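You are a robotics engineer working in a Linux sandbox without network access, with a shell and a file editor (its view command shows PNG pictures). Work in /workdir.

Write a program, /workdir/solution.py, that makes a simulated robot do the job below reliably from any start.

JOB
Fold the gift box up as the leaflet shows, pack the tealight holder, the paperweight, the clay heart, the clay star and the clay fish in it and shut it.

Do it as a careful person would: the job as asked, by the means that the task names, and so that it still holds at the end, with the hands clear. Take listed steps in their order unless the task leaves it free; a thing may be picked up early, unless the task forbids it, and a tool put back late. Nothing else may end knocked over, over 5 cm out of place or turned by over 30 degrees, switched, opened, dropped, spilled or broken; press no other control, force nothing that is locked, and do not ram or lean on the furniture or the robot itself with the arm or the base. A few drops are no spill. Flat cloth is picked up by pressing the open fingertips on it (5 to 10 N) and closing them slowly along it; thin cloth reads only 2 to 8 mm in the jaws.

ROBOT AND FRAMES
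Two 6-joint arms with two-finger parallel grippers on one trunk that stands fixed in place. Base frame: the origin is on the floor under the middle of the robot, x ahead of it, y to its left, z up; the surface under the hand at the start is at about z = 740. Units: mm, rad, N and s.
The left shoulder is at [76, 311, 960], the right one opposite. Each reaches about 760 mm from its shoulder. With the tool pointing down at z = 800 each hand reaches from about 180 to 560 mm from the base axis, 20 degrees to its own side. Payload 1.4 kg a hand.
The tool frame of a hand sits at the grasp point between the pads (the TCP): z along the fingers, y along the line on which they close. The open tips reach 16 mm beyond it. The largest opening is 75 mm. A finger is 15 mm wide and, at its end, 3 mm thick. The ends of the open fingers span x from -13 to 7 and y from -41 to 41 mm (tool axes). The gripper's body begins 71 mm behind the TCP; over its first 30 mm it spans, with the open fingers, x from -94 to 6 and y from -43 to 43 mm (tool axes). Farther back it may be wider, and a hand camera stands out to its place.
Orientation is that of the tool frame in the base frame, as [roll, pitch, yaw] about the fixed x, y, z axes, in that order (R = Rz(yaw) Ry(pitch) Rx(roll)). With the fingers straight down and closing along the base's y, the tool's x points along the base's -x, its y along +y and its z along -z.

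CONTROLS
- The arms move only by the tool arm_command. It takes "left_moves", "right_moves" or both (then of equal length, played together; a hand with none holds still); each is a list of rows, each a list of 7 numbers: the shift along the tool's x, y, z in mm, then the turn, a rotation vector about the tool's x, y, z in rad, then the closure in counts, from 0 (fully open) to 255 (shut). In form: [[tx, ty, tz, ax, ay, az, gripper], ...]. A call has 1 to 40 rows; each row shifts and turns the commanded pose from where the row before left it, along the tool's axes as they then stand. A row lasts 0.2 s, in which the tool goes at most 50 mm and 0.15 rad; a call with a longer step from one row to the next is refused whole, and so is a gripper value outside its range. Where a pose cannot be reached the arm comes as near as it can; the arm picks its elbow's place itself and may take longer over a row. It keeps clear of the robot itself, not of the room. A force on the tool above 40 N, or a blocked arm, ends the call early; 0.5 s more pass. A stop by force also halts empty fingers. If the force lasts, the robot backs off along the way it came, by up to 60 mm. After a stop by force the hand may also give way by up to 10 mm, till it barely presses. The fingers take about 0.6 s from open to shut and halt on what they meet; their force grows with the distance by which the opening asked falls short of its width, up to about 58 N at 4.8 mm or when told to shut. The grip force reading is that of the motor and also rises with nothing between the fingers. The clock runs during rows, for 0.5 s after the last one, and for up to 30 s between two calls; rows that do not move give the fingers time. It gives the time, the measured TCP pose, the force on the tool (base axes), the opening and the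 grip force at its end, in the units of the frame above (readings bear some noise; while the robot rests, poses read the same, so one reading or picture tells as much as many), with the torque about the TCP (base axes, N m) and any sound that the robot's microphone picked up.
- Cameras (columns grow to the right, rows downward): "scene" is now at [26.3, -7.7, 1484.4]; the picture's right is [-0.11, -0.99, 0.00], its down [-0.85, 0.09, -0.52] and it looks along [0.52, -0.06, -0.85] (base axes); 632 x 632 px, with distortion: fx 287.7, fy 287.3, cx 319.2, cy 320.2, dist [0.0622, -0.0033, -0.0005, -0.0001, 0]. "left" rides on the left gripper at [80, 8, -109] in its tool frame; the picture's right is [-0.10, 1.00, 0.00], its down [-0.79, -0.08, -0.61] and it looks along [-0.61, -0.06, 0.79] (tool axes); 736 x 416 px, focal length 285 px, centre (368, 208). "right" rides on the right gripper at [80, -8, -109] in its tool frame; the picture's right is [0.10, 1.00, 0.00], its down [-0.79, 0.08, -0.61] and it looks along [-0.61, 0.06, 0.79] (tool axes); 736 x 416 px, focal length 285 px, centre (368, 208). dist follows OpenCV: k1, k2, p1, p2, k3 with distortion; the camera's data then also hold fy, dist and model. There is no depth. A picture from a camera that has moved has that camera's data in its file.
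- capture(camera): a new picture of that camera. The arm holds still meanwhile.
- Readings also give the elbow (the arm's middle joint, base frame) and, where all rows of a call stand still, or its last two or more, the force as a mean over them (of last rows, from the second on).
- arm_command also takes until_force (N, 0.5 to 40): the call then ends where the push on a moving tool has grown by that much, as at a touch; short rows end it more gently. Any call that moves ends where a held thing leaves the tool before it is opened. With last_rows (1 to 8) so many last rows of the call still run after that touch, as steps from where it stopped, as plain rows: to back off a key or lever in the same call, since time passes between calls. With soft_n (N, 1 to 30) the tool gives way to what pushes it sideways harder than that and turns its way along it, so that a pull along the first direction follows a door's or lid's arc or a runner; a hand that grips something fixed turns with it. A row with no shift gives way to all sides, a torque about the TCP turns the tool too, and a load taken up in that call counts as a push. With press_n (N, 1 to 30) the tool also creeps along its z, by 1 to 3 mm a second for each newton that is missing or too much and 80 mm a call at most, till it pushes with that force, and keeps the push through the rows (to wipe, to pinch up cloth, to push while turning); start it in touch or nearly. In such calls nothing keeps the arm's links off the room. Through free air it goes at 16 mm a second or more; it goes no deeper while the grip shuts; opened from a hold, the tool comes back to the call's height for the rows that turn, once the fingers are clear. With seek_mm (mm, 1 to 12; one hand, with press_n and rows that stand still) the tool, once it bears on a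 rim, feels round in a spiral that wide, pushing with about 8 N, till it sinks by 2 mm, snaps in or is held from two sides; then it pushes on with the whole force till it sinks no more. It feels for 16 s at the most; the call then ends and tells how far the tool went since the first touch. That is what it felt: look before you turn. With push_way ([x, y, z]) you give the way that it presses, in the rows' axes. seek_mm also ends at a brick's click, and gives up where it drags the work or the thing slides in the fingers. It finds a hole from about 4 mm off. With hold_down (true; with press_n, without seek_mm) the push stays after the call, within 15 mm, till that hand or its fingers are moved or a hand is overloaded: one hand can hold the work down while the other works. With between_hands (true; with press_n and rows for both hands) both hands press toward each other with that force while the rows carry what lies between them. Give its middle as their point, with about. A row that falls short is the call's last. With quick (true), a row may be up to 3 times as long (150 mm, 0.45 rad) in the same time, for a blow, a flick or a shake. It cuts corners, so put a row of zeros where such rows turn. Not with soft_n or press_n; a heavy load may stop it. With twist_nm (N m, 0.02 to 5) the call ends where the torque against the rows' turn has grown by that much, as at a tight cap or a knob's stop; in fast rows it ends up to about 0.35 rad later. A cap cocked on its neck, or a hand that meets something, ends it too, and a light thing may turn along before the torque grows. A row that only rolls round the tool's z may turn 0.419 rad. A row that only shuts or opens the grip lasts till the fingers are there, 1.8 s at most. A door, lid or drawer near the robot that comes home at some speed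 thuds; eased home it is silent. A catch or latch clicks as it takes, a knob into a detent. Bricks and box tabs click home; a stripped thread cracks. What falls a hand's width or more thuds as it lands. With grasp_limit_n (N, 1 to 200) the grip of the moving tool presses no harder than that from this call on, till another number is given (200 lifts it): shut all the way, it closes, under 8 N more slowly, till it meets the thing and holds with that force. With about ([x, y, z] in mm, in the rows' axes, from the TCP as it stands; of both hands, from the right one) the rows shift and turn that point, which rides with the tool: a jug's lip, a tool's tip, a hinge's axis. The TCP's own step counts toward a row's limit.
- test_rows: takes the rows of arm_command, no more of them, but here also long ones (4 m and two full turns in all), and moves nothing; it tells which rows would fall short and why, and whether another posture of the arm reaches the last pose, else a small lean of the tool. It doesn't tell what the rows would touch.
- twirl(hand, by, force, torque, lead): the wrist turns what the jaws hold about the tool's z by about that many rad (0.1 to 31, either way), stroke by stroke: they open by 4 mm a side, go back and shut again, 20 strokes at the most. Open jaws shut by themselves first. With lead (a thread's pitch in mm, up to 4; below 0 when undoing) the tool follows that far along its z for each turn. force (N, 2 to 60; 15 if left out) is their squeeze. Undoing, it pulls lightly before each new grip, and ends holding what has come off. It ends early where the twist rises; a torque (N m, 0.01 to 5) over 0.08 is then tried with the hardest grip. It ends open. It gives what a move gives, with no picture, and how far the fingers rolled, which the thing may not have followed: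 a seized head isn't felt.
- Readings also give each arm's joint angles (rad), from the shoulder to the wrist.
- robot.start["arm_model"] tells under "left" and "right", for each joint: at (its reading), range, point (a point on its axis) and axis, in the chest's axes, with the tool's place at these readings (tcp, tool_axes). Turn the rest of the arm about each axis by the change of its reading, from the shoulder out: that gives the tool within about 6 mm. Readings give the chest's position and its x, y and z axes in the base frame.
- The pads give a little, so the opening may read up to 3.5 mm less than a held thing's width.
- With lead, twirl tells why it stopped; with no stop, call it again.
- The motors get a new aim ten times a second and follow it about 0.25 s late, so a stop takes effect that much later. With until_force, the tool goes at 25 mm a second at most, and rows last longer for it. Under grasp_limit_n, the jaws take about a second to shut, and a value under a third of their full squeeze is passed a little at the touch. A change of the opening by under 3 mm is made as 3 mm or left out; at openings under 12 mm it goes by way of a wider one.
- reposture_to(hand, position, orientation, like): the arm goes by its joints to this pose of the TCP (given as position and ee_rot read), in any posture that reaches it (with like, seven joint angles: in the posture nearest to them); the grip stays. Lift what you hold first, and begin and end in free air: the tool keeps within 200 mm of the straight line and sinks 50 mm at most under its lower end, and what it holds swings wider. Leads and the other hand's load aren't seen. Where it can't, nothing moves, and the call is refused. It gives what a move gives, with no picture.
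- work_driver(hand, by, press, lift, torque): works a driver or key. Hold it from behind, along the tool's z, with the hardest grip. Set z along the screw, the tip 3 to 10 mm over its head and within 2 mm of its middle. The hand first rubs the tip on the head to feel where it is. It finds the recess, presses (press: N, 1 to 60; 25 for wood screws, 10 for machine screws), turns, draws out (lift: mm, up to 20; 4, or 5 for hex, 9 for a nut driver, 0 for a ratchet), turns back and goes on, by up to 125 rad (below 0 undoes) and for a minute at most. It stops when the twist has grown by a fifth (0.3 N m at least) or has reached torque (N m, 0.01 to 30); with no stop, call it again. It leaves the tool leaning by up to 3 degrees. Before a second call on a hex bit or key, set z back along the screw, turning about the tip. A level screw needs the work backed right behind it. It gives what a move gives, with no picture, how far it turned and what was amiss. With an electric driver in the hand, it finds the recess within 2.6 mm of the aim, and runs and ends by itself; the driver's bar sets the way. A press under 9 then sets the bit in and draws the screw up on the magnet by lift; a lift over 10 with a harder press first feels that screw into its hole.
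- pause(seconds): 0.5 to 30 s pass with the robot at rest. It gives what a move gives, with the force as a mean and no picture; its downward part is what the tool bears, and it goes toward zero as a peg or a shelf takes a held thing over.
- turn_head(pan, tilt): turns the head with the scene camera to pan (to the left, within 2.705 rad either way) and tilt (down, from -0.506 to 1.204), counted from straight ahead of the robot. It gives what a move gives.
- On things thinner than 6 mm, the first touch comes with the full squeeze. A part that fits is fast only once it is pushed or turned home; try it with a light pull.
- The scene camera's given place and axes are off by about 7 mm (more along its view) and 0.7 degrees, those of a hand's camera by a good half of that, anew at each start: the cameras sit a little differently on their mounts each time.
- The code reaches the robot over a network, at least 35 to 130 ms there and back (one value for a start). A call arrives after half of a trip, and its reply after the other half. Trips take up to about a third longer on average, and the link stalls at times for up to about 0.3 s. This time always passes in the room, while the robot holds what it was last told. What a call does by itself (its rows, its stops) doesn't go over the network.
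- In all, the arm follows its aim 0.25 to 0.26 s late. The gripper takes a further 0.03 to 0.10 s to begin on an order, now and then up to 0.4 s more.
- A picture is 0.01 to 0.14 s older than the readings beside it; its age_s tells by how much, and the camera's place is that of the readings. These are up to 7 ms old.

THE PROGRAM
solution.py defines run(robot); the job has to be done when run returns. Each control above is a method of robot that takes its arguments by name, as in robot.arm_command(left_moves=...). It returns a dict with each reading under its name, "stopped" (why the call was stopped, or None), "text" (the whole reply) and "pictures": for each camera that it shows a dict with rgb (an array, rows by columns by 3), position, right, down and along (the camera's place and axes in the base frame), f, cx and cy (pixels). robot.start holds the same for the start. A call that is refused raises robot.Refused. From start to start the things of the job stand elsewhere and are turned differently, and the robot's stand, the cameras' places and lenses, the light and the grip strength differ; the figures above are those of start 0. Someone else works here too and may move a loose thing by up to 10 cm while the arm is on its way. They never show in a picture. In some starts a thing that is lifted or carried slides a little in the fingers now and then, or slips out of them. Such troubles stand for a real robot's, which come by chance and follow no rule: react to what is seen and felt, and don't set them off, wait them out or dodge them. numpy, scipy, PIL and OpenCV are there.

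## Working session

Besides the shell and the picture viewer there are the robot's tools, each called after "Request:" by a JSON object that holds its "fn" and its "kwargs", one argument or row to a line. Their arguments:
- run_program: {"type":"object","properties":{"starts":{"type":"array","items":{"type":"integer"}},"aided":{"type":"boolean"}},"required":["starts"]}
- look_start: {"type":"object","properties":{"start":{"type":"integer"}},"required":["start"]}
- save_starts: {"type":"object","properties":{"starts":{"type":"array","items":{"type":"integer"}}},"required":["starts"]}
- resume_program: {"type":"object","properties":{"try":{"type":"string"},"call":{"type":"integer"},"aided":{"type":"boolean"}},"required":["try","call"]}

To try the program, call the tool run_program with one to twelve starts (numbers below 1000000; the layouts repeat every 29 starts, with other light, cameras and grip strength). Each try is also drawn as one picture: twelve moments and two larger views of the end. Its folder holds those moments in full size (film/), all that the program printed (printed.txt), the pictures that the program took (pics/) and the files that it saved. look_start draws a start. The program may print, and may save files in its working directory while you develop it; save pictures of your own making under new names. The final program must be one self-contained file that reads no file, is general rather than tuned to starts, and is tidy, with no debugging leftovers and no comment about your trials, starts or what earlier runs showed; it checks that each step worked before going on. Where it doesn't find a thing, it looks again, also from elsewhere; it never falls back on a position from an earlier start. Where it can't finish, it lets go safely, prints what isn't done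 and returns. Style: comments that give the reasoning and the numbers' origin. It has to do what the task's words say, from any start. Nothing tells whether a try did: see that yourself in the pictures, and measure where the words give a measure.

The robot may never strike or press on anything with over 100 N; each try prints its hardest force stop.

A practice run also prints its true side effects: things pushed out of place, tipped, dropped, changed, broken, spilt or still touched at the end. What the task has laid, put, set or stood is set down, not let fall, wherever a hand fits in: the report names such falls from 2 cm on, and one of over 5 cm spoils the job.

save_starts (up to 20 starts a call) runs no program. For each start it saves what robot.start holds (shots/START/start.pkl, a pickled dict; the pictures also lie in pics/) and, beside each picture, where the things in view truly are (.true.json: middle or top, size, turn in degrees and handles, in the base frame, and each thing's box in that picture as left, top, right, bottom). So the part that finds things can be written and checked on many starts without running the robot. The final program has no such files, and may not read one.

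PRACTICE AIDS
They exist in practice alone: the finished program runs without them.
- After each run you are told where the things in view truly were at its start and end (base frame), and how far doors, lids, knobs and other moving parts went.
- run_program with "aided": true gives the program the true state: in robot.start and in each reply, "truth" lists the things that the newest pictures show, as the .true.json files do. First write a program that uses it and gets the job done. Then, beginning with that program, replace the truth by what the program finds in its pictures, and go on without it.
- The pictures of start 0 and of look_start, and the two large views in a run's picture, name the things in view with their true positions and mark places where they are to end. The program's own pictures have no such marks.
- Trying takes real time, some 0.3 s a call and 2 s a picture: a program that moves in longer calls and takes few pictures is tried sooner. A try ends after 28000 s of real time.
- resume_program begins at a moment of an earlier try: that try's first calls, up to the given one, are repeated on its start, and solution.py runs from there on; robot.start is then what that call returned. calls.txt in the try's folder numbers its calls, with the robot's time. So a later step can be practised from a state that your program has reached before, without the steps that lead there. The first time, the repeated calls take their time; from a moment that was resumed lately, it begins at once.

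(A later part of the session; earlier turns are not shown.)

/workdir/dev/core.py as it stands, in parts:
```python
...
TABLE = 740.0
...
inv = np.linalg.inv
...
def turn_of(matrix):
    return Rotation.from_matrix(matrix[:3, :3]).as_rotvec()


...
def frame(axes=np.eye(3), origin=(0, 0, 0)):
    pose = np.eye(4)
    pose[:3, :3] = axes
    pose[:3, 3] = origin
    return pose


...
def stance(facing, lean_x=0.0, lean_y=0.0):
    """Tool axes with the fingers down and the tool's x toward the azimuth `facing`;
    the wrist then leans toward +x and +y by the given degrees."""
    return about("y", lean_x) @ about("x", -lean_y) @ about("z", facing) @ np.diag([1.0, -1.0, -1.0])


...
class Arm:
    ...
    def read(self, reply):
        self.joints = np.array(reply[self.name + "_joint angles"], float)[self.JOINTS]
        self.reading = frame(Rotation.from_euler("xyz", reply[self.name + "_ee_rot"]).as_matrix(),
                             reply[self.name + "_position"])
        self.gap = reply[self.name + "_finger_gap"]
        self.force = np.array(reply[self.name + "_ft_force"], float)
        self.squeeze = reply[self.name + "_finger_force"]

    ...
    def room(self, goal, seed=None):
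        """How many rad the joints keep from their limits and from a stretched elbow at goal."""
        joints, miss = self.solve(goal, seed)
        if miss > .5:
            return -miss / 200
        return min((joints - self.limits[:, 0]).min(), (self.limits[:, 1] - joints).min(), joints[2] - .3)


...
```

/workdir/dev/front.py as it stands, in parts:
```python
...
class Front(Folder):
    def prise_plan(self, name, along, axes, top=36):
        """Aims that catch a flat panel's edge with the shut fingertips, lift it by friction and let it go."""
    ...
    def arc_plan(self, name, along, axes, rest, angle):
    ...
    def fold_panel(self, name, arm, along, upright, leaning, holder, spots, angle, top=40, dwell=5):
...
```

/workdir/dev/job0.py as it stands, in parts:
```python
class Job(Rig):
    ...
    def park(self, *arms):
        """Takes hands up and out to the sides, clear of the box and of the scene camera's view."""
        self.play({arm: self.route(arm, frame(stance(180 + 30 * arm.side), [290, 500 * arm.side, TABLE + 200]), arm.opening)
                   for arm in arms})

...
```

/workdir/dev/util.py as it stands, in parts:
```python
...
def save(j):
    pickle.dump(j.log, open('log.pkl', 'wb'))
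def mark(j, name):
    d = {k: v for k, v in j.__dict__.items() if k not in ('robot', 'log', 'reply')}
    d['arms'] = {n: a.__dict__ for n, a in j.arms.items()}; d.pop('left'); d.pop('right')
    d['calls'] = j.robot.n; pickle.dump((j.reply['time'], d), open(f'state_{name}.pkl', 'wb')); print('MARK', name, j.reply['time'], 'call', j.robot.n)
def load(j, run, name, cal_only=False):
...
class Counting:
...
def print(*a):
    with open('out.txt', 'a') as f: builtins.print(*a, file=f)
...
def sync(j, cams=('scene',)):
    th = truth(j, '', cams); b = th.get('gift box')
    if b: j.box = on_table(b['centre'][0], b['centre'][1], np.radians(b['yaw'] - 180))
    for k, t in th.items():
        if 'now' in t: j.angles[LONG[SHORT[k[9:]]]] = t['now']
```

```bash
cd /workdir && cat dev/front.py dev/util.py dev/e13.py dev/e14.py dev/mk.sh dev/o dev/mont.py dev/film.py tmp/lib.py tmp/t2.py
```

```text
def face(name, angle, reach, along):
    """A point of a panel's underside at that fold, `reach` from its crease and `along` it; the way that
    the panel extends; and the way into it. The inner wall shares its fold with the wall top."""
    panel, angles = PANELS[name], dict.fromkeys(PANELS, 0)
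    angles.update({"top": angle - min(angle / 2, 10), "inner": min(angle / 2, 10)} if name == "inner" else {name: angle})
    pose = panel_pose(name, angles)
    point = panel.hinge * [1, 1, 0] + reach * panel.out + along * np.abs(np.cross(panel.out, UP))
    return carry(pose, point), pose[:3, :3] @ panel.out, pose[:3, 2]


def length_of(name):
    panel = PANELS[name]
    return ((panel.corners - panel.hinge) @ panel.out).max()


MOMENT = 190.0       # N mm that a crease takes once it has given; a fresh one takes 240


class Front(Folder):
    def prise_plan(self, name, along, axes, top=36):
        """Aims that catch a flat panel's edge with the shut fingertips, lift it by friction and let it go."""
        out, length = PANELS[name].out, length_of(name)

        def aim(place, push=(0, 0, 0)):
            return self.put(axes, place + TIP_THICK * out, 0, force=push)

        edge = face(name, 0, length, along)[0]
        catch = [aim(edge + 9 * out + 25 * UP), aim(edge + 9 * out), aim(edge + 9 * out, -6 * UP), aim(edge, -2 * out - 6 * UP),
                 aim(edge, -8 * out - 6 * UP), aim(edge, -8 * out - 2 * UP)]
        lift = []
        for angle in np.linspace(4, top, 7):
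            point, onward, inward = face(name, angle, length, along)
            lift.append(aim(point + inward, -7.5 * onward + min(1, angle / 18) * MOMENT / length * inward))
        return catch, lift, [aim(point + 8 * out), aim(edge + 10 * out + point * UP)]

    def arc_plan(self, name, along, axes, rest, angle):
        out, length = PANELS[name].out, length_of(name)

        def aim(place, push=(0, 0, 0)):
            return self.put(axes, place + TIP_THICK * out, 0, force=push)

        slope = np.degrees(np.arcsin(-axes[:, 2] @ out)) - 9
        up_finger = np.sin(np.radians(slope)) * out + np.cos(np.radians(slope)) * UP
        into = np.sin(np.radians(slope)) * UP - np.cos(np.radians(slope)) * out
        edge = face(name, rest, length, along)[0]
        foot = edge - edge[2] * up_finger
        under, fold = [aim(foot + 12 * out + 30 * UP), aim(foot + 12 * out), aim(foot + 12 * out, -4 * UP),
                       aim(foot, -2 * out - 4 * UP), aim(foot, -6 * out - 4 * UP), aim(foot, -5 * out)], []
        for a in np.linspace(rest + 10, angle, int((angle - rest) / 15) + 1):
            bite = np.interp(a + slope, [40, 75], [edge[2], 15])
            if a < 90 - slope:
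                point, onward, inward = face(name, a, length, along)
                fold.append(aim(point - bite * up_finger, MOMENT / length * inward - np.interp(a + slope, [30, 70], [5, 0]) * onward))
            else:
                point, _, inward = face(name, a, length - bite, along)
                fold.append(aim(point, MOMENT / (length - bite) * inward))
        leave = [aim(face(name, a, length - 15, along)[0]) for a in np.linspace(angle, .45 * angle, 4)]
        return under, fold, leave + [aim(face(name, .45 * angle, length + 25, along)[0] + 5 * out)]

    def roll_plan(self):
        out = PANELS["front"].out

        def aim(y, z, lean, opening, push=(0, 0, 0)):
            return self.put(stance(180, 0, lean), np.array([-6, y, z]), opening, out, push)

        under = [aim(165, 70, 28, OPEN), aim(155, 1.5, 28, OPEN), aim(155, 1.5, 28, OPEN, [0, 0, -4]),
                 aim(142, 1.5, 28, OPEN, [0, -2, -4]), aim(142, 1.5, 28, OPEN, [0, -7, -4]), aim(142, 1.5, 28, OPEN, [0, -6, 0])]
        rise = []
        for angle, radius in ((8, 54), (18, 53), (30, 52), (45, 47), (60, 40), (74, 37), (86, 37)):
            point, onward, inward = face("front", angle, radius, 0)
            rise.append(aim(point[1], point[2], 28, OPEN, MOMENT / radius * inward - np.interp(angle, [10, 45], [5, 0]) * onward))
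        roll = [aim(89, 38, 28, 55, [0, -6, -1]), aim(89, 34, 24, 44, [0, -4, -3]), aim(89, 31, 16, 37, [0, -3, -5]),
                aim(89, 27, 8, 30, [0, -3, -5]), aim(88.5, 25, 2, 20, [0, -4, -4]), aim(88, 22, 0, 10, [0, -4, -2])]
        return under, rise, roll

    def fold_panel(self, name, arm, along, upright, leaning, holder, spots, angle, top=40, dwell=5):
        catch, lift, drop = self.prise_plan(name, along, upright, top)
        under, fold, leave = self.arc_plan(name, along, leaning, 10, angle)
        self.travel(arm, catch[0])
        self.brace(holder, spots, arm, catch + lift + fold)
        self.move(arm, catch, 8)
        self.move(arm, lift, 3); tr(self, "lift")
        self.move(arm, drop, 10); tr(self, "rest")
        self.move(arm, under, 9)
        self.steer(arm, fold, most=3.5); tr(self, "fold")
        self.take(self.robot.pause(seconds=dwell))
        self.move(arm, leave, 14); tr(self, "left")
        self.let_go(holder)


import pickle, glob, os
np.set_printoptions(precision=1, suppress=True, linewidth=170)
def save(j):
    pickle.dump(j.log, open('log.pkl', 'wb'))
def mark(j, name):
    d = {k: v for k, v in j.__dict__.items() if k not in ('robot', 'log', 'reply')}
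    d['arms'] = {n: a.__dict__ for n, a in j.arms.items()}; d.pop('left'); d.pop('right')
    d['calls'] = j.robot.n; pickle.dump((j.reply['time'], d), open(f'state_{name}.pkl', 'wb')); print('MARK', name, j.reply['time'], 'call', j.robot.n)
def load(j, run, name, cal_only=False):
    t, d = pickle.load(open(glob.glob(f'/workdir/runs/{run}*/state_{name}.pkl')[0], 'rb'))
    for n, a in d.pop('arms').items():
        if cal_only:
            A = j.arms[n]; q = A.solve(A.aim)[0]
            for k in ('at', 'points', 'axes', 'tool', 'fix'): setattr(A, k, a[k])
            A.aim = A.pose
        else: j.arms[n].__dict__.update(a)
    j.__dict__.update(d); j.robot.n = d.get('calls', 47); j.fails = 0
class Counting:
    def __init__(s, robot): s.r = robot; s.n = 0; s.start = robot.start; s.Refused = robot.Refused
    def __getattr__(s, k):
        f = getattr(s.r, k)
        def g(*a, **kw):
            s.n += 1; return f(*a, **kw)
        return g
SHORT = {'right side': 'ns', 'left side': 'fs', 'right front ear': 'nfe', 'left front ear': 'ffe', 'right back ear': 'nbe', 'left back ear': 'fbe', 'front wall': 'fw', 'wall top': 'top', 'inner wall': 'iw', 'back wall': 'bw', 'lid': 'lid', 'lid flap': 'flap', 'right lid wing': 'nw', 'left lid wing': 'fwg'}
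def truth(j, tag='', cams=('scene',)):
    th = {}
    for c in cams:
        j.picture(c, tag)
        for t in j.log[-1][2].get('truth', []): th[t['name']] = t
    b = th.get('gift box')
    print(' T', tag, b and (b['centre'], b['yaw'], b['tilt']), {SHORT[k[9:]]: t['now'] for k, t in th.items() if 'now' in t and abs(t['now']) > .5})
    return th
def show(j, arm, tag='', pt=(0, 0, TIP_Z)):
    B = inv(j.box); pt = np.array(pt, float)
    print('  ', tag, arm.name[0], 'aim', carry(B @ arm.aim, pt), 'is', carry(B @ arm.pose, pt), 'rot', np.degrees(turn_of(B @ arm.pose @ inv(B @ arm.aim))), 'F', B[:3, :3] @ arm.force, 'gap', arm.gap)
def at(j, axes, where, pt=(0, 0, TIP_Z), F=None, gap=None):
    P = j.box @ frame(axes, np.array(where, float) - axes @ np.array(pt, float))
    if F is None and gap is None: return P
    F = j.box[:3, :3] @ np.array((0, 0, 0) if F is None else F, float)
    return Aim(P, gap, np.r_[F, np.cross(P[:3, :3] @ np.array(pt, float), F)])
import builtins
def print(*a):
    with open('out.txt', 'a') as f: builtins.print(*a, file=f)
def th_of(j): return {t['name']:t for t in j.reply.get('truth',[])}
def ang(j): return {SHORT[k[9:]]: t['now'] for k, t in th_of(j).items() if 'now' in t}
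def tr(j,tag=''):
    b=th_of(j).get('gift box')
    print(' t',tag,j.reply['time'],b and (b['centre'], b['yaw'], b['tilt']), {k:v for k,v in ang(j).items() if abs(v) > .3})
def rebox(j):
    b=th_of(j)['gift box'];j.box=on_table(b['centre'][0],b['centre'][1],np.radians(b['yaw']-180))
LONG = dict(ns='near side', fs='far side', nfe='near front ear', ffe='far front ear', nbe='near back ear', fbe='far back ear', fw='front', top='top', iw='inner', bw='back', lid='lid', flap='flap', nw='near wing', fwg='far wing')
def sync(j, cams=('scene',)):
    th = truth(j, '', cams); b = th.get('gift box')
    if b: j.box = on_table(b['centre'][0], b['centre'][1], np.radians(b['yaw'] - 180))
    for k, t in th.items():
        if 'now' in t: j.angles[LONG[SHORT[k[9:]]]] = t['now']
def run(robot):
    j=Front(Counting(robot));L,R=j.left,j.right;load(j,'028','ears');j.loud=('fw','top','iw')
    def s(tag): print(tag,j.tip(L,(0,1,0)),L.gap,L.squeeze,{k:v for k,v in ang(j).items() if k in j.loud},th_of(j).get('gift box',{}).get('centre'))
    catch,lift,leave=j.prise_plan('inner',0,stance(180,0,2),58,0)
    under,fold,back=j.arc_plan('inner',0,stance(180,0,26),10,155)
    j.travel(L,catch[0]);j.nearest=999;j.brace(R,[(x,y) for x in(-15,0,15) for y in (106,)],L,catch+lift+fold,20)
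    j.move(L,catch,8);s('catch');j.move(L,lift,3);s('lift');j.move(L,leave,10);s('rest')
    assert ang(j)['top']>5
    mark(j,'prised');j.move(L,under,9);s('under')
    j.steer(L,fold);truth(j,'folded',('left',));j.take(j.robot.pause(seconds=4))
    j.move(L,back,14);sync(j,('left',));print(j.nearest);assert j.angles['top']>20;j.let_go(R)
    under,rise,roll=j.roll_plan()
    j.travel(L,under[0]);j.brace(R,[(0,-45),(-30,-45)],L,under+rise+roll);sync(j,('left','right'));mark(j,'creased');j.loud+=('ffe','fs')
    under,rise,roll=j.roll_plan()
    j.move(L,under,10);s('under')
    j.steer(L,rise);truth(j,'risen',('left','right'))
    j.steer(L,roll,5,grasp_limit_n=40);truth(j,'rolled',('left','right'));mark(j,'rolled')
    j.move(L,[Aim(L.aim,0,L.push)]*5,5);s('shut')
    j.move(L,[Aim(L.aim,30,np.zeros(6))]*3,5);s('open')
    j.let_go(L,60);sync(j,('left','right'))
    save(j)
def run(robot):
    j=Front(Counting(robot));L,R=j.left,j.right;load(j,'007','cal');sync(j)
    j.drag(on_table(385,50,np.radians(-3)),{L:(0,112),R:(0,-220)});sync(j);mark(j,'drag')
    j.loud=('ns',)
    j.fold_panel('near side',L,20,stance(90,-2,22),stance(90,-20,22),R,[(40,-20),(60,-40)],143,dwell=5);sync(j,('left',))
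    j.loud=('fs',)
    j.fold_panel('far side',L,20,stance(90,2,22),stance(90,8,22),R,[(-40,-20),(-60,-40)],143,dwell=15);sync(j,('left',))
    j.park(R);mark(j,'sides')
    save(j)
#!/bin/bash
# usage: mk.sh file...   concatenates into solution.py
cd /workdir/dev; cat "$@" | grep -v '^from base\|^from vis' > ../solution.py
#!/bin/bash
d=$(ls -d /workdir/runs/* | tail -1); date +%H:%M; cat $d/out.txt; tail -8 $d/printed.txt
import sys,pickle,numpy as np,cv2
# mont.py run cols scale idx...
run=sys.argv[1];cols=int(sys.argv[2]);sc=float(sys.argv[3])
import glob
d=glob.glob(f'/workdir/runs/{run}*')[0]
L=pickle.load(open(d+'/log.pkl','rb'))
idx=[int(i) for i in sys.argv[4:]] or range(len(L))
ims=[]
for i in idx:
    c,tag,r=L[i];im=r['pictures'][c]['rgb']
    im=im[::-1,::-1] if c!='scene' else cv2.resize(im[200:430,110:517],(736,416),interpolation=cv2.INTER_CUBIC)
    im=cv2.resize(np.ascontiguousarray(im),None,fx=sc,fy=sc,interpolation=cv2.INTER_AREA if sc<1 else cv2.INTER_CUBIC)
    cv2.putText(im,f'{i} {c[0]} {tag}',(5,15),0,.5,(255,255,0),1);ims.append(im)
while len(ims)%cols: ims.append(ims[0]*0)
cv2.imwrite('/workdir/tmp/m.png',np.vstack([np.hstack(ims[i:i+cols]) for i in range(0,len(ims),cols)])[:,:,::-1])
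import sys,glob,cv2,numpy as np
d=glob.glob(f'/workdir/runs/{sys.argv[1]}*')[0];fs=sorted(glob.glob(d+'/film/*'))
idx=[int(i) for i in sys.argv[2:]];ims=[]
for i in idx:
    im=cv2.imread(fs[i]);h=im.shape[0];k=h/632;im=cv2.resize(im[int(170*k):int(450*k),int(130*k):int(500*k)],(555,420),interpolation=cv2.INTER_CUBIC);cv2.putText(im,fs[i].split('/')[-1],(5,15),0,.5,(0,0,255),1);ims.append(im)
print([f.split('/')[-1] for f in fs]);cv2.imwrite('/workdir/tmp/m.png',np.hstack(ims))
for f in ('core','see','job0','fold'): exec(open(f'/workdir/dev/{f}.py').read())
import pickle,glob
np.set_printoptions(precision=2,suppress=True,linewidth=200)
class Fake:
    def __init__(s,n=18): s.start=pickle.load(open(f'/workdir/shots/{n}/start.pkl','rb'))
j=Folder(Fake());L,R=j.left,j.right;j.box=on_table(412,99,np.radians(2))
exec(open('/workdir/tmp/lib.py').read())
exec(open('/workdir/dev/util.py').read().replace("def print(*a):","def print_(*a):"))
np.set_printoptions(precision=2,suppress=True,linewidth=200)
j.robot.n=0;load(j,'023','pinched')
a=j.put(stance(240,0,-28),np.r_[60,-20,CARD],0)
for dz in (0,40,74,100,130):
    P=a.pose.copy();P[2,3]+=dz;print(R.solve(P))
P=a.pose.copy();P[2,3]+=74
R.aim=P;R.aim_joints=R.solve(P)[0]
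above=P.copy();above[2,3]=TABLE+130
goal = frame(stance(180 + 30 * R.side), [290, 500 * R.side, TABLE + 200])
q=R.aim_joints
for r in j.track(R,[above]+j.swing(R,goal,above[2,3])[1:]+[goal],40)[:6]:
    q,m=R.solve(r.pose,q);print(q,m,r.pose[:3,3])
```

```bash
cd /workdir && ls; ls runs | tail -8; ls start0 start0/pics; ls tmp; cat shots/18/pics/000_scene.true.json | head -150 | tr -d ' \n' | cut -c1-6000
```

```text
dev
pics
runs
shots
solution.py
start0
tmp
032_start18
033_start18
034_start18
035_start18
036_start18
037_start18
038_start18
039_start18
start0:
pics

start0/pics:
000_left.json
000_left.png
000_right.json
000_right.png
000_scene.json
000_scene.png
ba.py
cal.pkl
cal1.py
cal2.py
cam.py
f1.py
hand.py
lay.py
leaf.png
leaf2.png
lib.py
m.png
m0.png
m1.png
m2.png
reach.py
rect.py
st.py
summ.py
t1.py
t2.py
tip.py
tip2.py
w.py
{"time_s":0.0,"things":[{"name":"giftbox","centre":[412.0,99.0,741.0],"size":[193.0,173.0,3.0],"yaw":-178.0,"tilt":0,"foot_top_z":[740.0,743.0],"box":[260,258,319,316]},{"name":"tealightholder","centre":[312.0,-414.0,749.0],"size":[55.0,55.0,19.0],"yaw":127.0,"tilt":0,"foot_top_z":[740.0,759.0],"box":[456,312,478,332]},{"name":"giftboxinside","top":[412.0,97.0,743.0],"size":[166.0,136.0],"yaw":-178.0},{"name":"paperweight","centre":[535.0,-299.0,749.0],"size":[49.0,49.0,18.0],"yaw":-63.0,"tilt":0,"foot_top_z":[740.0,758.0],"box":[411,248,426,263]},{"name":"clayheart","centre":[388.0,496.0,748.0],"size":[51.0,43.0,16.0],"yaw":177.0,"tilt":0,"foot_top_z":[740.0,756.0],"box":[146,277,166,295]},{"name":"claystar","centre":[292.0,346.0,748.0],"size":[52.0,50.0,16.0],"yaw":-171.0,"tilt":0,"foot_top_z":[740.0,756.0],"box":[190,309,211,328]},{"name":"clayfish","centre":[554.0,331.0,748.0],"size":[67.0,33.0,16.0],"yaw":111.0,"tilt":0,"foot_top_z":[740.0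,756.0],"box":[209,236,232,251]},{"name":"giftboxrightlidwing","centre":[307.0,-127.0,741.0],"handles":[[292.0,-140.0,741.0]],"moves":"turns","axis":[-0.03,1.0,0.0],"pivot":[327.0,-123.0,741.0],"now":0.0,"shut_open":[90.0,0.0],"box":[338,314,389,329]},{"name":"giftboxrightbackear","centre":[294.0,-17.0,741.0],"handles":[[299.0,-39.0,741.0]],"moves":"turns","axis":[-1.0,-0.03,0.0],"pivot":[292.0,12.0,741.0],"now":0.0,"shut_open":[90.0,0.0],"box":[318,316,337,332]},{"name":"giftboxlid","centre":[419.0,-121.0,741.0],"moves":"turns","axis":[-1.0,-0.03,0.0],"pivot":[416.0,-39.0,741.0],"now":0.0,"shut_open":[90.0,0.0],"box":[335,260,392,315]},{"name":"giftboxbackwall","centre":[416.0,-14.0,741.0],"moves":"turns","axis":[-1.0,-0.03,0.0],"pivot":[415.0,12.0,741.0],"now":-0.0,"shut_open":[90.0,0.0],"box":[318,259,337,316]},{"name":"giftboxlidflap","centre":[422.0,-223.0,741.0],"handles":[[423.0,-237.0,741.0]],"moves":"turns","axis":[-1.0,-0.03,0.0],"pivot":[421.0,-202.0,741.0],"now":0.0,"shut_open":[90.0,0.0],"box":[389,267,406,313]},{"name":"giftboxrightside","centre":[290.0,95.0,741.0],"moves":"turns","axis":[-0.03,1.0,0.0],"pivot":[316.0,96.0,741.0],"now":0.0,"shut_open":[90.0,0.0],"box":[259,315,318,332]},{"name":"giftboxleftlidwing","centre":[531.0,-120.0,741.0],"handles":[[546.0,-132.0,741.0]],"moves":"turns","axis":[0.03,-1.0,0.0],"pivot":[511.0,-118.0,741.0],"now":0.0,"shut_open":[90.0,0.0],"box":[338,250,371,262]},{"name":"giftboxleftbackear","centre":[538.0,-9.0,741.0],"handles":[[528.0,-32.0,741.0]],"moves":"turns","axis":[-1.0,-0.03,0.0],"pivot":[537.0,19.0,741.0],"now":0.0,"shut_open":[90.0,0.0],"box":[318,247,337,259]},{"name":"giftboxleftside","centre":[534.0,102.0,741.0],"moves":"turns","axis":[0.03,-1.0,0.0],"pivot":[509.0,102.0,741.0],"now":0.0,"shut_open":[90.0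,0.0],"box":[266,245,318,259]}]}
```

View /workdir/start0/pics/000_scene.png

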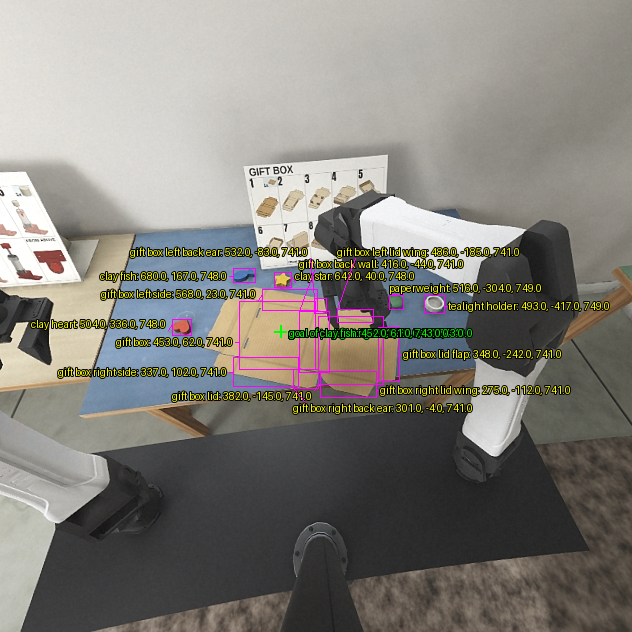

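View /workdir/tmp/leaf2.png

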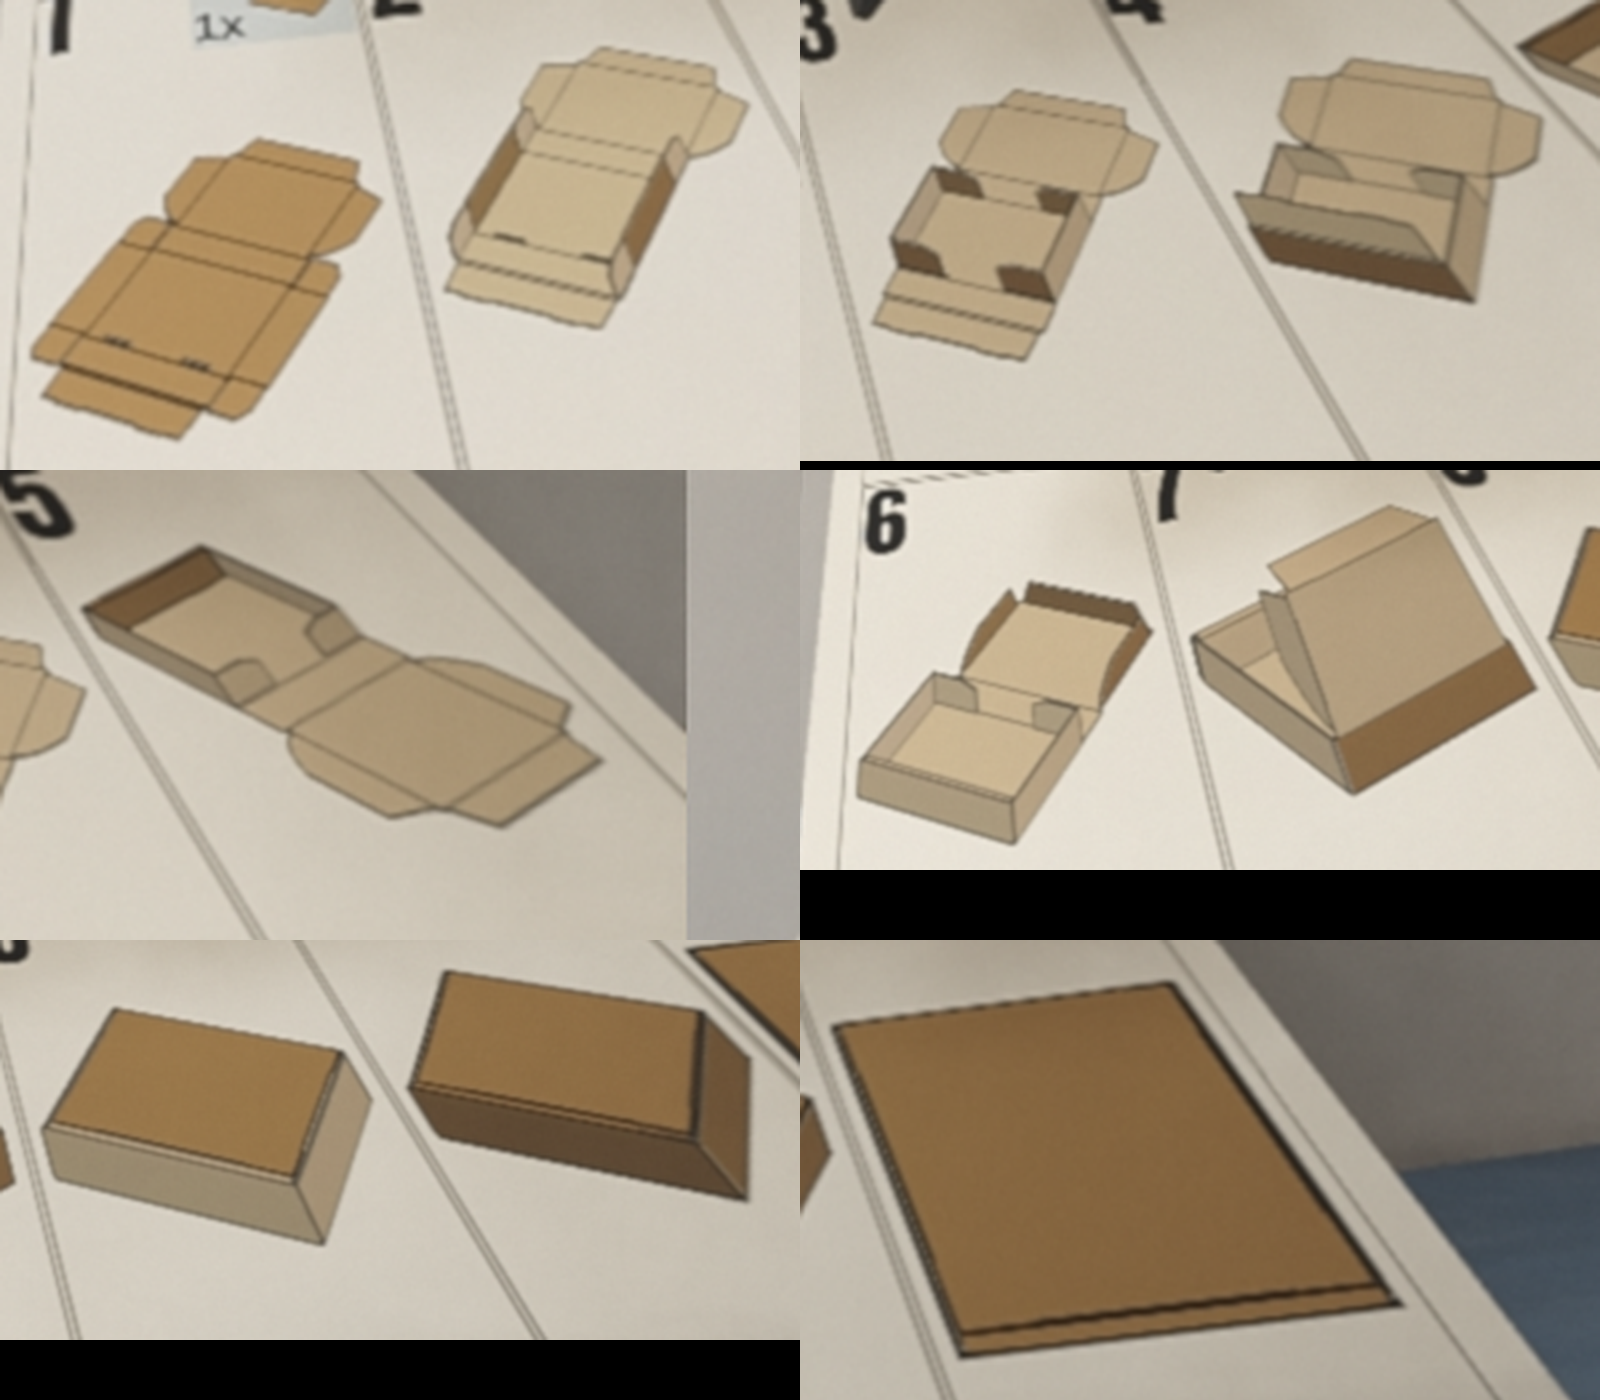

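```bash
cd /workdir && cat runs/038_start18/out.txt | cut -c1-220 | tail -60; cat runs/039_start18/out.txt | cut -c1-250 | tail -30; cat runs/038_start18/printed.txt | tail -40 | cut -c1-400
```

```text
brace 1 (-15, 106) (-30, -15, 33, array([  9.,  67.,  19., 105.,  32.]))
catch [  0.7 198.4   0.1] 0.0 38.7 {'iw': 0.1, 'fw': 0.0, 'top': 0.2} [386.0, 57.0, 742.0]
lift [ -0.1 179.2  42.4] 0.0 37.5 {'fw': 0.1, 'iw': 14.1, 'top': 36.5} [386.0, 57.0, 742.0]
rest [  1.3 204.6  44.7] 0.0 38.5 {'fw': 0.1, 'top': 12.9, 'iw': -1.0} [386.0, 57.0, 742.0]
MARK prised 600.2 call 204
under [  1.2 194.9   1.5] 0.0 38.3 {'iw': -0.4, 'fw': 0.1, 'top': 12.8} [386.0, 57.0, 742.0]
   s [  0.9 189.9   7.9] miss [-2.  -3.4 -0.7] F [ 0.  -3.8  1.2] 0.0 38.6 fw=0.1 top=17.8 iw=2.2 
   s [  0.9 183.6  18.2] miss [-2.3 -3.9 -1.2] F [-0.1 -4.4  0.8] 0.0 38.3 fw=0.1 top=26.5 iw=6.9 
   s [  0.9 174.5  26.6] miss [-2.3 -4.8 -2.8] F [-0.2 -5.2  0.2] 0.0 39.2 fw=0.1 top=35.4 iw=11.7 
   s [  0.9 174.5  26.6] miss [-2.2 -2.5 -4.5] F [-0.2 -6.2 -0.9] 0.0 38.8 fw=0.1 top=38.0 iw=12.4 
   s [  0.9 163.4  33.9] miss [-0.5  8.6 -2.8] F [-0.2 -6.9 -2.3] 0.0 38.0 fw=0.1 top=63.7 iw=12.3 
   s [  0.9 163.4  33.9] miss [-0.1  6.7 -1.4] F [-0.3 -5.6 -2.4] 0.0 38.5 fw=0.1 top=63.5 iw=10.2 
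   s [  0.9 163.4  33.9] miss [ 0.   6.2 -0.9] F [-0.4 -4.5 -2.2] 0.0 38.6 fw=0.1 top=63.2 iw=9.9 
   s [  0.9 152.7  38.3] miss [ 0.  -2.3  3.2] F [-0.4 -2.8 -2.5] 0.0 38.6 fw=0.1 top=65.0 iw=9.8 
   s [  0.9 143.4  39.7] miss [ 0.4 -5.1  4.8] F [-0.5 -3.5 -2.7] 0.0 38.4 fw=0.1 top=74.4 iw=9.7 
   s [  0.9 143.4  39.7] miss [ 0.5 -3.1  4.4] F [-0.6 -4.  -1.8] 0.0 38.5 fw=0.1 top=78.3 iw=9.7 
   s [  0.9 134.2  38.7] miss [ 1.3 -0.3  3.4] F [-0.6 -4.4 -1.9] 0.0 38.9 fw=0.1 top=97.9 iw=9.7 
   s [  0.9 125.5  35.4] miss [2.  0.8 2.3] F [-0.6 -4.  -2.2] 0.0 38.4 fw=0.1 top=113.5 iw=9.7 
   s [  0.9 118.1  30.2] miss [ 2.2 -1.2  1.1] F [-0.5 -3.1 -2.7] 0.0 39.5 fw=0.1 top=123.6 iw=9.7 
   s [  0.9 112.3  23.3] miss [ 1.9 -1.6  0.6] F [-0.4 -2.3 -3.7] 0.0 38.6 fw=0.1 top=136.5 iw=9.7 
 T folded ([386.0, 57.0, 742.0], 180.0, 0) {'iw': 9.7, 'top': 136.5, 'nfe': 86.3, 'ffe': 88.0, 'ns': 69.3, 'fs': 68.9, 'nbe': 89.8, 'fbe': 90.1}
 T  ([386.0, 56.0, 742.0], 180.0, 0) {'top': 79.1, 'iw': 1.5, 'nfe': 84.9, 'ffe': 88.0, 'ns': 69.3, 'fs': 68.8, 'nbe': 89.8, 'fbe': 90.1}
12.319536647116308
brace 29 (0, -45) (30, -15, 33, array([ 45.,  82.,  37., 159.,  41.]))
 T  ([386.0, 57.0, 741.0], 180.0, 0) {'iw': 1.5, 'fbe': 90.1, 'nbe': 89.8, 'top': 79.1, 'nfe': 84.9, 'ffe': 88.0, 'fs': 68.8}
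MARK creased 635.0 call 229
under [ -4.1 141.4   1.4] 75.0 0.2 {'iw': 1.4, 'fw': 0.1, 'top': 79.1, 'ffe': 88.0, 'fs': 68.8} [386.0, 57.0, 741.0]
   s [ -5.1 106.9  25.6] miss [-2.3 -1.1  1.8] F [ 0. -5.  2.] 75.0 0.5 fw=5.0 top=79.1 iw=1.4 ffe=88.0 fs=68.8 
   s [ -5.1 101.9  31.6] miss [-1.9 -4.8  3. ] F [-0.3 -4.5  2.5] 75.0 0.1 fw=10.6 top=79.1 iw=1.4 ffe=88.0 fs=68.8 
   s [-5.1 92.9 38.6] miss [ -1.9 -10.9   5.2] F [-0.5 -4.1  3. ] 75.0 0.5 fw=17.2 top=79.1 iw=1.4 ffe=88.0 fs=68.8 
   s [-5.1 92.9 38.6] miss [-1.7 -9.4  2.1] F [-0.8 -5.7  3.5] 75.0 0.1 fw=20.4 top=79.1 iw=1.4 ffe=88.0 fs=68.8 
   s [-5.1 92.9 38.6] miss [-1.1 -7.  -0.2] F [-0.9 -7.2  3.2] 75.0 0.3 fw=23.5 top=79.1 iw=1.4 ffe=88.0 fs=68.8 
   s [-5.1 80.9 45.6] miss [-0.6 -7.3 -2.9] F [-0.9 -8.6  2.6] 75.0 0.2 fw=37.9 top=79.1 iw=1.4 ffe=87.9 fs=68.8 
   s [-5.1 80.9 45.6] miss [-0.6 -4.1 -6.7] F [ -0.8 -10.3   1.1] 75.0 0.1 fw=43.6 top=79.1 iw=1.4 ffe=87.9 fs=68.8 
   s [-5.1 80.9 45.6] miss [-0.6 -4.4 -6.4] F [ -0.4 -10.   -0.5] 75.0 0.1 fw=43.5 top=79.1 iw=1.4 ffe=87.9 fs=68.8 
   s [-5.1 67.9 52.6] miss [ -0.8   3.7 -13.9] F [ -0.2 -10.5  -2.5] 75.0 0.1 fw=73.6 top=73.4 iw=0.6 ffe=95.7 fs=68.8 
   s [-5.1 56.9 55.6] miss [  0.4  19.2 -14.5] F [  0.2 -10.9  -5. ] 75.0 0.0 fw=106.7 top=62.7 iw=-0.4 ffe=147.5 fs=64.5 
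 T risen ([385.0, 50.0, 741.0], -180.0, 0) {'top': 62.7, 'fw': 106.8, 'fbe': 90.0, 'nbe': 89.8, 'nfe': 147.5, 'ffe': 147.5, 'fs': 64.4}
   s [-5.1 64.7 50.9] miss [ -0.3  20.2 -14.7] F [ 0. -6. -1.] 55.4 0.1 fw=108.6 top=62.9 iw=-0.5 ffe=148.2 fs=61.3 
   s [-5.1 64.7 50.9] miss [ -1.   17.9 -13.4] F [ 0.2 -3.2 -2.5] 55.0 0.1 fw=108.5 top=62.9 iw=-0.5 ffe=147.8 fs=61.1 
   s [-5.1 64.7 50.9] miss [ -2.1  15.3 -13.1] F [ 0.4 -0.8 -3.8] 54.8 0.1 fw=107.1 top=62.6 iw=-0.5 ffe=145.6 fs=60.3 
   s [-5.1 68.9 42.9] miss [ -1.7   3.5 -16.1] F [ 0.4  1.9 -6.7] 42.4 0.0 fw=92.9 top=63.3 iw=-0.2 ffe=124.7 fs=60.0 
   s [-5.1 71.2 36.1] miss [ -2.5   7.2 -18.7] F [  0.6   0.9 -10.8] 36.0 0.0 fw=96.9 top=66.6 iw=-0.1 ffe=136.2 fs=65.2 
   s [-5.1 74.1 29.1] miss [ -1.1  14.9 -22.4] F [  0.6  -0.7 -11.6] 30.1 0.7 fw=102.7 top=65.4 iw=1.0 ffe=149.0 fs=71.7 
   s [-5.1 78.5 25.3] miss [ -1.8  17.6 -26.3] F [  0.7  -2.3 -10.7] 20.1 0.1 fw=102.9 top=66.4 iw=0.3 ffe=150.4 fs=72.4 
   s [-5.1 83.  22. ] miss [ -2.   25.9 -29.9] F [ 0.8 -2.6 -8.8] 10.3 0.1 fw=102.5 top=67.7 iw=0.3 ffe=151.5 fs=72.8 
 T rolled ([386.0, 50.0, 741.0], -180.0, 0) {'top': 67.7, 'fw': 102.5, 'fbe': 90.0, 'nbe': 89.8, 'nfe': 151.6, 'ffe': 151.6, 'fs': 72.8}
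MARK rolled 658.4 call 252
shut [-2.4 54.  52.1] 0.0 30.6 {'iw': -0.1, 'top': 70.4, 'fw': 101.6, 'ffe': 153.1, 'fs': 73.8} [386.0, 50.0, 741.0]
open [-3.  63.3 53. ] 29.5 0.1 {'iw': -2.8, 'top': 78.9, 'fw': 96.0, 'ffe': 149.1, 'fs': 72.8} [386.0, 50.0, 741.0]
 T  ([386.0, 50.0, 741.0], -180.0, 0) {'iw': 1.6, 'top': 80.2, 'fw': 59.7, 'fbe': 90.0, 'nbe': 89.8, 'nfe': 90.9, 'ffe': 91.0, 'fs': 67.6}
 T  ([412.0, 99.0, 741.0], -178.0, 0) {}
 t  110.4 ([383.0, 57.0, 742.0], 178.0, 0) {}
[array([ 6.2, -2.3,  0. ]), array([-1.4,  3. ,  0. ])]
 t  112.0 ([389.0, 58.0, 742.0], 177.0, 0) {}
[array([-5.7, -6. ,  0. ]), array([-0.6, -0.9,  0. ])]
 t  113.8 ([384.0, 56.0, 742.0], 178.0, 0) {}
[array([6.3, 4.5, 0. ]), array([0.2, 3. , 0. ])]
 t  116.0 ([392.0, 62.0, 742.0], 176.0, 0) {}
[array([-5.6, -9.1,  0. ]), array([-1., -4.,  0.])]
 t  118.3 ([383.0, 55.0, 742.0], 178.0, 0) {}
 T  ([382.0, 55.0, 742.0], 178.0, 0) {}
MARK drag 128.8 call 61
brace 39 (60, -40) (60, -18, 20, array([  54.,   45., 2997.,  191.,   43.]))
  !! 145.4 None ["left hand out of reach, approached as far as the arm can: row 7 (row 7: the arm would meet the robot's body; short by 8.0 mm and 0.035 rad)"]
 t lift 150.0 ([384.0, 56.0, 741.0], 177.0, 0) {}
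 t rest 151.6 ([384.0, 56.0, 741.0], 177.0, 0) {}
  !! 152.6 None ["left hand out of reach, approached as far as the arm can: row 2 (row 2: the arm would meet the robot's body; short by 2.0 mm and 0.07 rad)"]
   s [-147.    14.    11.1] miss [-32.8  14.5 -24.1] F [ 6.  -0.   1.8] 0.0 32.2 ns=0.1 
  !! 155.0 None ["left hand out of reach, approached as far as the arm can: row 2 (row 2: the arm would meet the robot's body; short by 12.0 mm and 0.052 rad)"]
```

```bash
cd /workdir && cat > dev/e15.py <<'EOF'
def run(robot):
    j=Front(Counting(robot));L,R=j.left,j.right;load(j,'007','cal');sync(j)
    def ok(arm,P):
        # via a high waypoint
        H=P.copy();H[0,3]=max(P[0,3],380);H[2,3]=TABLE+120
        Q=P.copy();Q[0,3]=H[0,3]
        rows=[];last=arm.command
        for G in (H,Q,P):
            s=inv(last)@G;rows.append([*map(float,s[:3,3]),*map(float,turn_of(s)),255.]);last=G
        r=robot.test_rows(**{arm.name+'_moves':rows})
        return r['text']
    out=[]
    for y in (60,160):
      for st in ((90,0,22),(90,-20,22),(180,0,20),(90,0,0),(135,-15,20)):
        P=frame(stance(*st),[100,y,TABLE+15]);t=ok(L,P);print(y,st,t.replace('\n',' | ')[:400])
    j.loud=('ns',)
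    j.fold_panel('near side',L,20,stance(90,-2,22),stance(90,-10,22),R,[(40,-20),(60,-40)],143,dwell=5);sync(j,('left',))
    mark(j,'near')
    j.loud=('fs',)
    j.fold_panel('far side',L,40,stance(90,2,22),stance(90,4,22),R,[(-40,-20),(-60,-40)],143,dwell=25);sync(j,('left',))
    j.park(R);mark(j,'sides')
    save(j)
EOF
dev/mk.sh core.py see.py job0.py fold.py front.py util.py e15.py
cat > tmp/t3.py <<'EOF'
exec(open('/workdir/tmp/lib.py').read())
exec(open('/workdir/dev/front.py').read())
j.__class__=Front
for name,al,a,b in (('near side',20,(90,-2,22),(90,-10,22)),('far side',40,(90,2,22),(90,4,22))):
    c,l,d=j.prise_plan(name,al,stance(*a));u,f,v=j.arc_plan(name,al,stance(*b),10,143)
    print(name,[round(L.room(x.pose),2) for x in (c[0],c[1],l[-1],u[0],u[1],f[-1])])
EOF
python3 tmp/t3.py
```

```text
near side [np.float64(0.54), np.float64(0.51), np.float64(0.6), np.float64(0.43), np.float64(0.4), np.float64(0.71)]
far side [np.float64(0.23), np.float64(0.29), np.float64(0.45), np.float64(-0.12), np.float64(-0.02), np.float64(0.71)]
```

```bash
cd /workdir && cat > tmp/t3.py <<'EOF'
exec(open('/workdir/tmp/lib.py').read())
exec(open('/workdir/dev/front.py').read())
j.__class__=Front
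for name,al,a,b in (('far side',40,(90,2,22),(90,0,22)),('far side',50,(90,2,22),(90,2,22)),('far side',50,(90,2,30),(90,2,30)),('far side',50,(-90,2,22),(-90,4,22)),('far side',50,(180,2,22),(180,4,22)),('far side',50,(0,2,22),(0,4,22))):
    c,l,d=j.prise_plan(name,al,stance(*a));u,f,v=j.arc_plan(name,al,stance(*b),10,143)
    print(name,al,a,b,np.array([round(L.room(x.pose),2) for x in (c[0],c[1],l[-1],u[0],u[1],f[-1])]))
print(L.limits, L.points, L.axes)
EOF
python3 tmp/t3.py
```

```text
far side 40 (90, 2, 22) (90, 0, 22) [0.23 0.29 0.45 0.33 0.39 0.84]
far side 50 (90, 2, 22) (90, 2, 22) [0.28 0.34 0.46 0.17 0.26 0.78]
far side 50 (90, 2, 30) (90, 2, 30) [0.44 0.47 0.54 0.37 0.42 0.8 ]
far side 50 (-90, 2, 22) (-90, 4, 22) [0.36 0.36 0.36 0.33 0.37 0.34]
far side 50 (180, 2, 22) (180, 4, 22) [-0.11 -0.11 -0.02 -0.16 -0.15  0.62]
far side 50 (0, 2, 22) (0, 4, 22) [-0.86 -0.86 -0.85 -0.86 -0.86 -0.81]
[[-2.58  3.02]
 [-1.54  2.06]
 [ 0.03  3.05]
 [-1.54  1.54]
 [ 0.03  3.11]
 [-2.06  2.06]] [[  60.   300.   919.2]
 [  74.2  314.1  960.1]
 [  89.3  329.1 1223.2]
 [ 268.   507.  1217.6]
 [ 296.   534.9 1143.6]
 [ 267.7  507.2 1108.3]] [[ 0.    0.   -1.  ]
 [-0.71  0.71  0.  ]
 [-0.71  0.71  0.  ]
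 [-0.71  0.71  0.  ]
 [ 0.71  0.71 -0.  ]
 [ 0.01 -0.01  1.  ]]
```

```bash
cd /workdir && sed -i "s/j.fold_panel('far side',L,40,stance(90,2,22),stance(90,4,22)/j.fold_panel('far side',L,45,stance(90,3,28),stance(90,3,28)/" dev/e15.py && dev/mk.sh core.py see.py job0.py fold.py front.py util.py e15.py
```

```text
(no output)
```

Request:
{"fn": "resume_program", "kwargs": {
  "try": "runs/007_start18",
  "call": 47,
  "aided": true
}}

```text
start 18: the program crashed; ended at 151 s after 37 calls; force stops 0; side effects: none; picture: runs/040_start18/film.png
truly, at the start (base frame, mm): gift box middle [412.0, 99.0, 741.0], turned -178.0 degrees; tealight holder middle [312.0, -414.0, 749.0], turned 127.0 degrees; gift box inside top [412.0, 97.0, 743.0], turned -178.0 degrees; paperweight middle [535.0, -299.0, 749.0], turned -63.0 degrees; clay heart middle [388.0, 496.0, 748.0], turned 177.0 degrees; clay star middle [292.0, 346.0, 748.0], turned -171.0 degrees; clay fish middle [554.0, 331.0, 748.0], turned 111.0 degrees; gift box right lid wing middle [307.0, -127.0, 741.0], turned to 0.0 degrees (shut 90.0, open 0.0); gift box right back ear middle [294.0, -17.0, 741.0], turned to 0.0 degrees (shut 90.0, open 0.0); gift box lid middle [419.0, -121.0, 741.0], turned to 0.0 degrees (shut 90.0, open 0.0); gift box back wall middle [416.0, -14.0, 741.0], turned to -0.0 degrees (shut 90.0, open 0.0); gift box lid flap middle [422.0, -223.0, 741.0], turned to 0.0 degrees (shut 90.0, open 0.0); gift box right side middle [290.0, 95.0, 741.0], turned to 0.0 degrees (shut 90.0, open 0.0); gift box left lid wing middle [531.0, -120.0, 741.0], turned to 0.0 degrees (shut 90.0, open 0.0); gift box left back ear middle [538.0, -9.0, 741.0], turned to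 0.0 degrees (shut 90.0, open 0.0); gift box left side middle [534.0, 102.0, 741.0], turned to 0.0 degrees (shut 90.0, open 0.0)
truly, at the end (base frame, mm): gift box middle [418.0, 99.0, 741.0], turned -180.0 degrees; tealight holder middle [312.0, -414.0, 749.0], turned 127.0 degrees; gift box inside top [418.0, 97.0, 743.0], turned -180.0 degrees; paperweight middle [535.0, -299.0, 749.0], turned -63.0 degrees; clay heart middle [388.0, 496.0, 748.0], turned 177.0 degrees; clay star middle [292.0, 346.0, 748.0], turned -171.0 degrees; gift box back wall middle [419.0, -14.0, 742.0], turned to 0.1 degrees (shut 90.0, open 0.0); gift box left side middle [540.0, 99.0, 742.0], turned to 0.5 degrees (shut 90.0, open 0.0); gift box left back ear middle [541.0, -12.0, 742.0], turned to 0.2 degrees (shut 90.0, open 0.0); gift box right side middle [296.0, 98.0, 742.0], turned to 0.0 degrees (shut 90.0, open 0.0); gift box right back ear middle [297.0, -14.0, 742.0], turned to 0.1 degrees (shut 90.0, open 0.0); gift box front wall middle [417.0, 211.0, 742.0], turned to 0.2 degrees (shut 90.0, open 0.0); gift box left front ear middle [539.0, 212.0, 742.0], turned to -0.0 degrees (shut 90.0, open 0.0); gift box lid middle [420.0, -121.0, 742.0], turned to -0.1 degrees (shut 90.0, open 0.0); gift box left lid wing middle [532.0, -123.0, 742.0], turned to 0.2 degrees (shut 90.0, open 0.0); gift box wall top middle [417.0, 240.0, 742.0], turned to -0.0 degrees (shut 90.0, open 0.0)
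truly, parts that move: gift box right lid wing turns from 90 (shut) to 0 (open) degrees: 0 at the start, 0 to 0 on the way, 0 at the end; gift box right back ear turns from 90 (shut) to 0 (open) degrees: 0 at the start, 0 to 0.1 on the way, 0.1 at the end; gift box lid turns from 90 (shut) to 0 (open) degrees: 0 at the start, -0.1 to 0 on the way, -0.1 at the end; gift box back wall turns from 90 (shut) to 0 (open) degrees: -0 at the start, -0 to 0.1 on the way, 0.1 at the end; gift box lid flap turns from 90 (shut) to 0 (open) degrees: 0 at the start, 0 to 0 on the way, 0 at the end; gift box right side turns from 90 (shut) to 0 (open) degrees: 0 at the start, 0 to 0.4 on the way, 0 at the end; gift box left lid wing turns from 90 (shut) to 0 (open) degrees: 0 at the start, 0 to 0.2 on the way, 0.2 at the end; gift box left back ear turns from 90 (shut) to 0 (open) degrees: 0 at the start, 0 to 0.2 on the way, 0.2 at the end
Traceback (most recent call last):
  File "solution.py", line 1028, in run
    j.fold_panel('far side',L,45,stance(90,3,28),stance(90,3,28),R,[(-40,-20),(-60,-40)],143,dwell=25);sync(j,('left',))
    ~~~~~~~~~~~~^^^^^^^^^^^^^^^^^^^^^^^^^^^^^^^^^^^^^^^^^^^^^^^^^^^^^^^^^^^^^^^^^^^^^^^^^^^^^^^^^^^^^^
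  File "solution.py", line 941, in fold_panel
    self.brace(holder, spots, arm, catch + lift + fold)
    ~~~~~~~~~~^^^^^^^^^^^^^^^^^^^^^^^^^^^^^^^^^^^^^^^^^
  File "solution.py", line 732, in brace
    self.move(arm, [self.put(axes, place, 0), self.put(axes, place, 0, force=-force * UP)], 9)
    ~~~~~~~~~^^^^^^^^^^^^^^^^^^^^^^^^^^^^^^^^^^^^^^^^^^^^^^^^^^^^^^^^^^^^^^^^^^^^^^^^^^^^^^^^^
  File "solution.py", line 289, in move
    return self.play({arm: self.track(arm, goals, step, opening)}, **options)
           ~~~~~~~~~^^^^^^^^^^^^^^^^^^^^^^^^^^^^^^^^^^^^^^^^^^^^^^^^^^^^^^^^^
  File "solution.py", line 265, in play
    if self.fails > 2: save(self); raise Trouble("DEV abort")  # DEV
                                   ^^^^^^^^^^^^^^^^^^^^^^^^^^
<run_path>.Trouble: DEV abort
```

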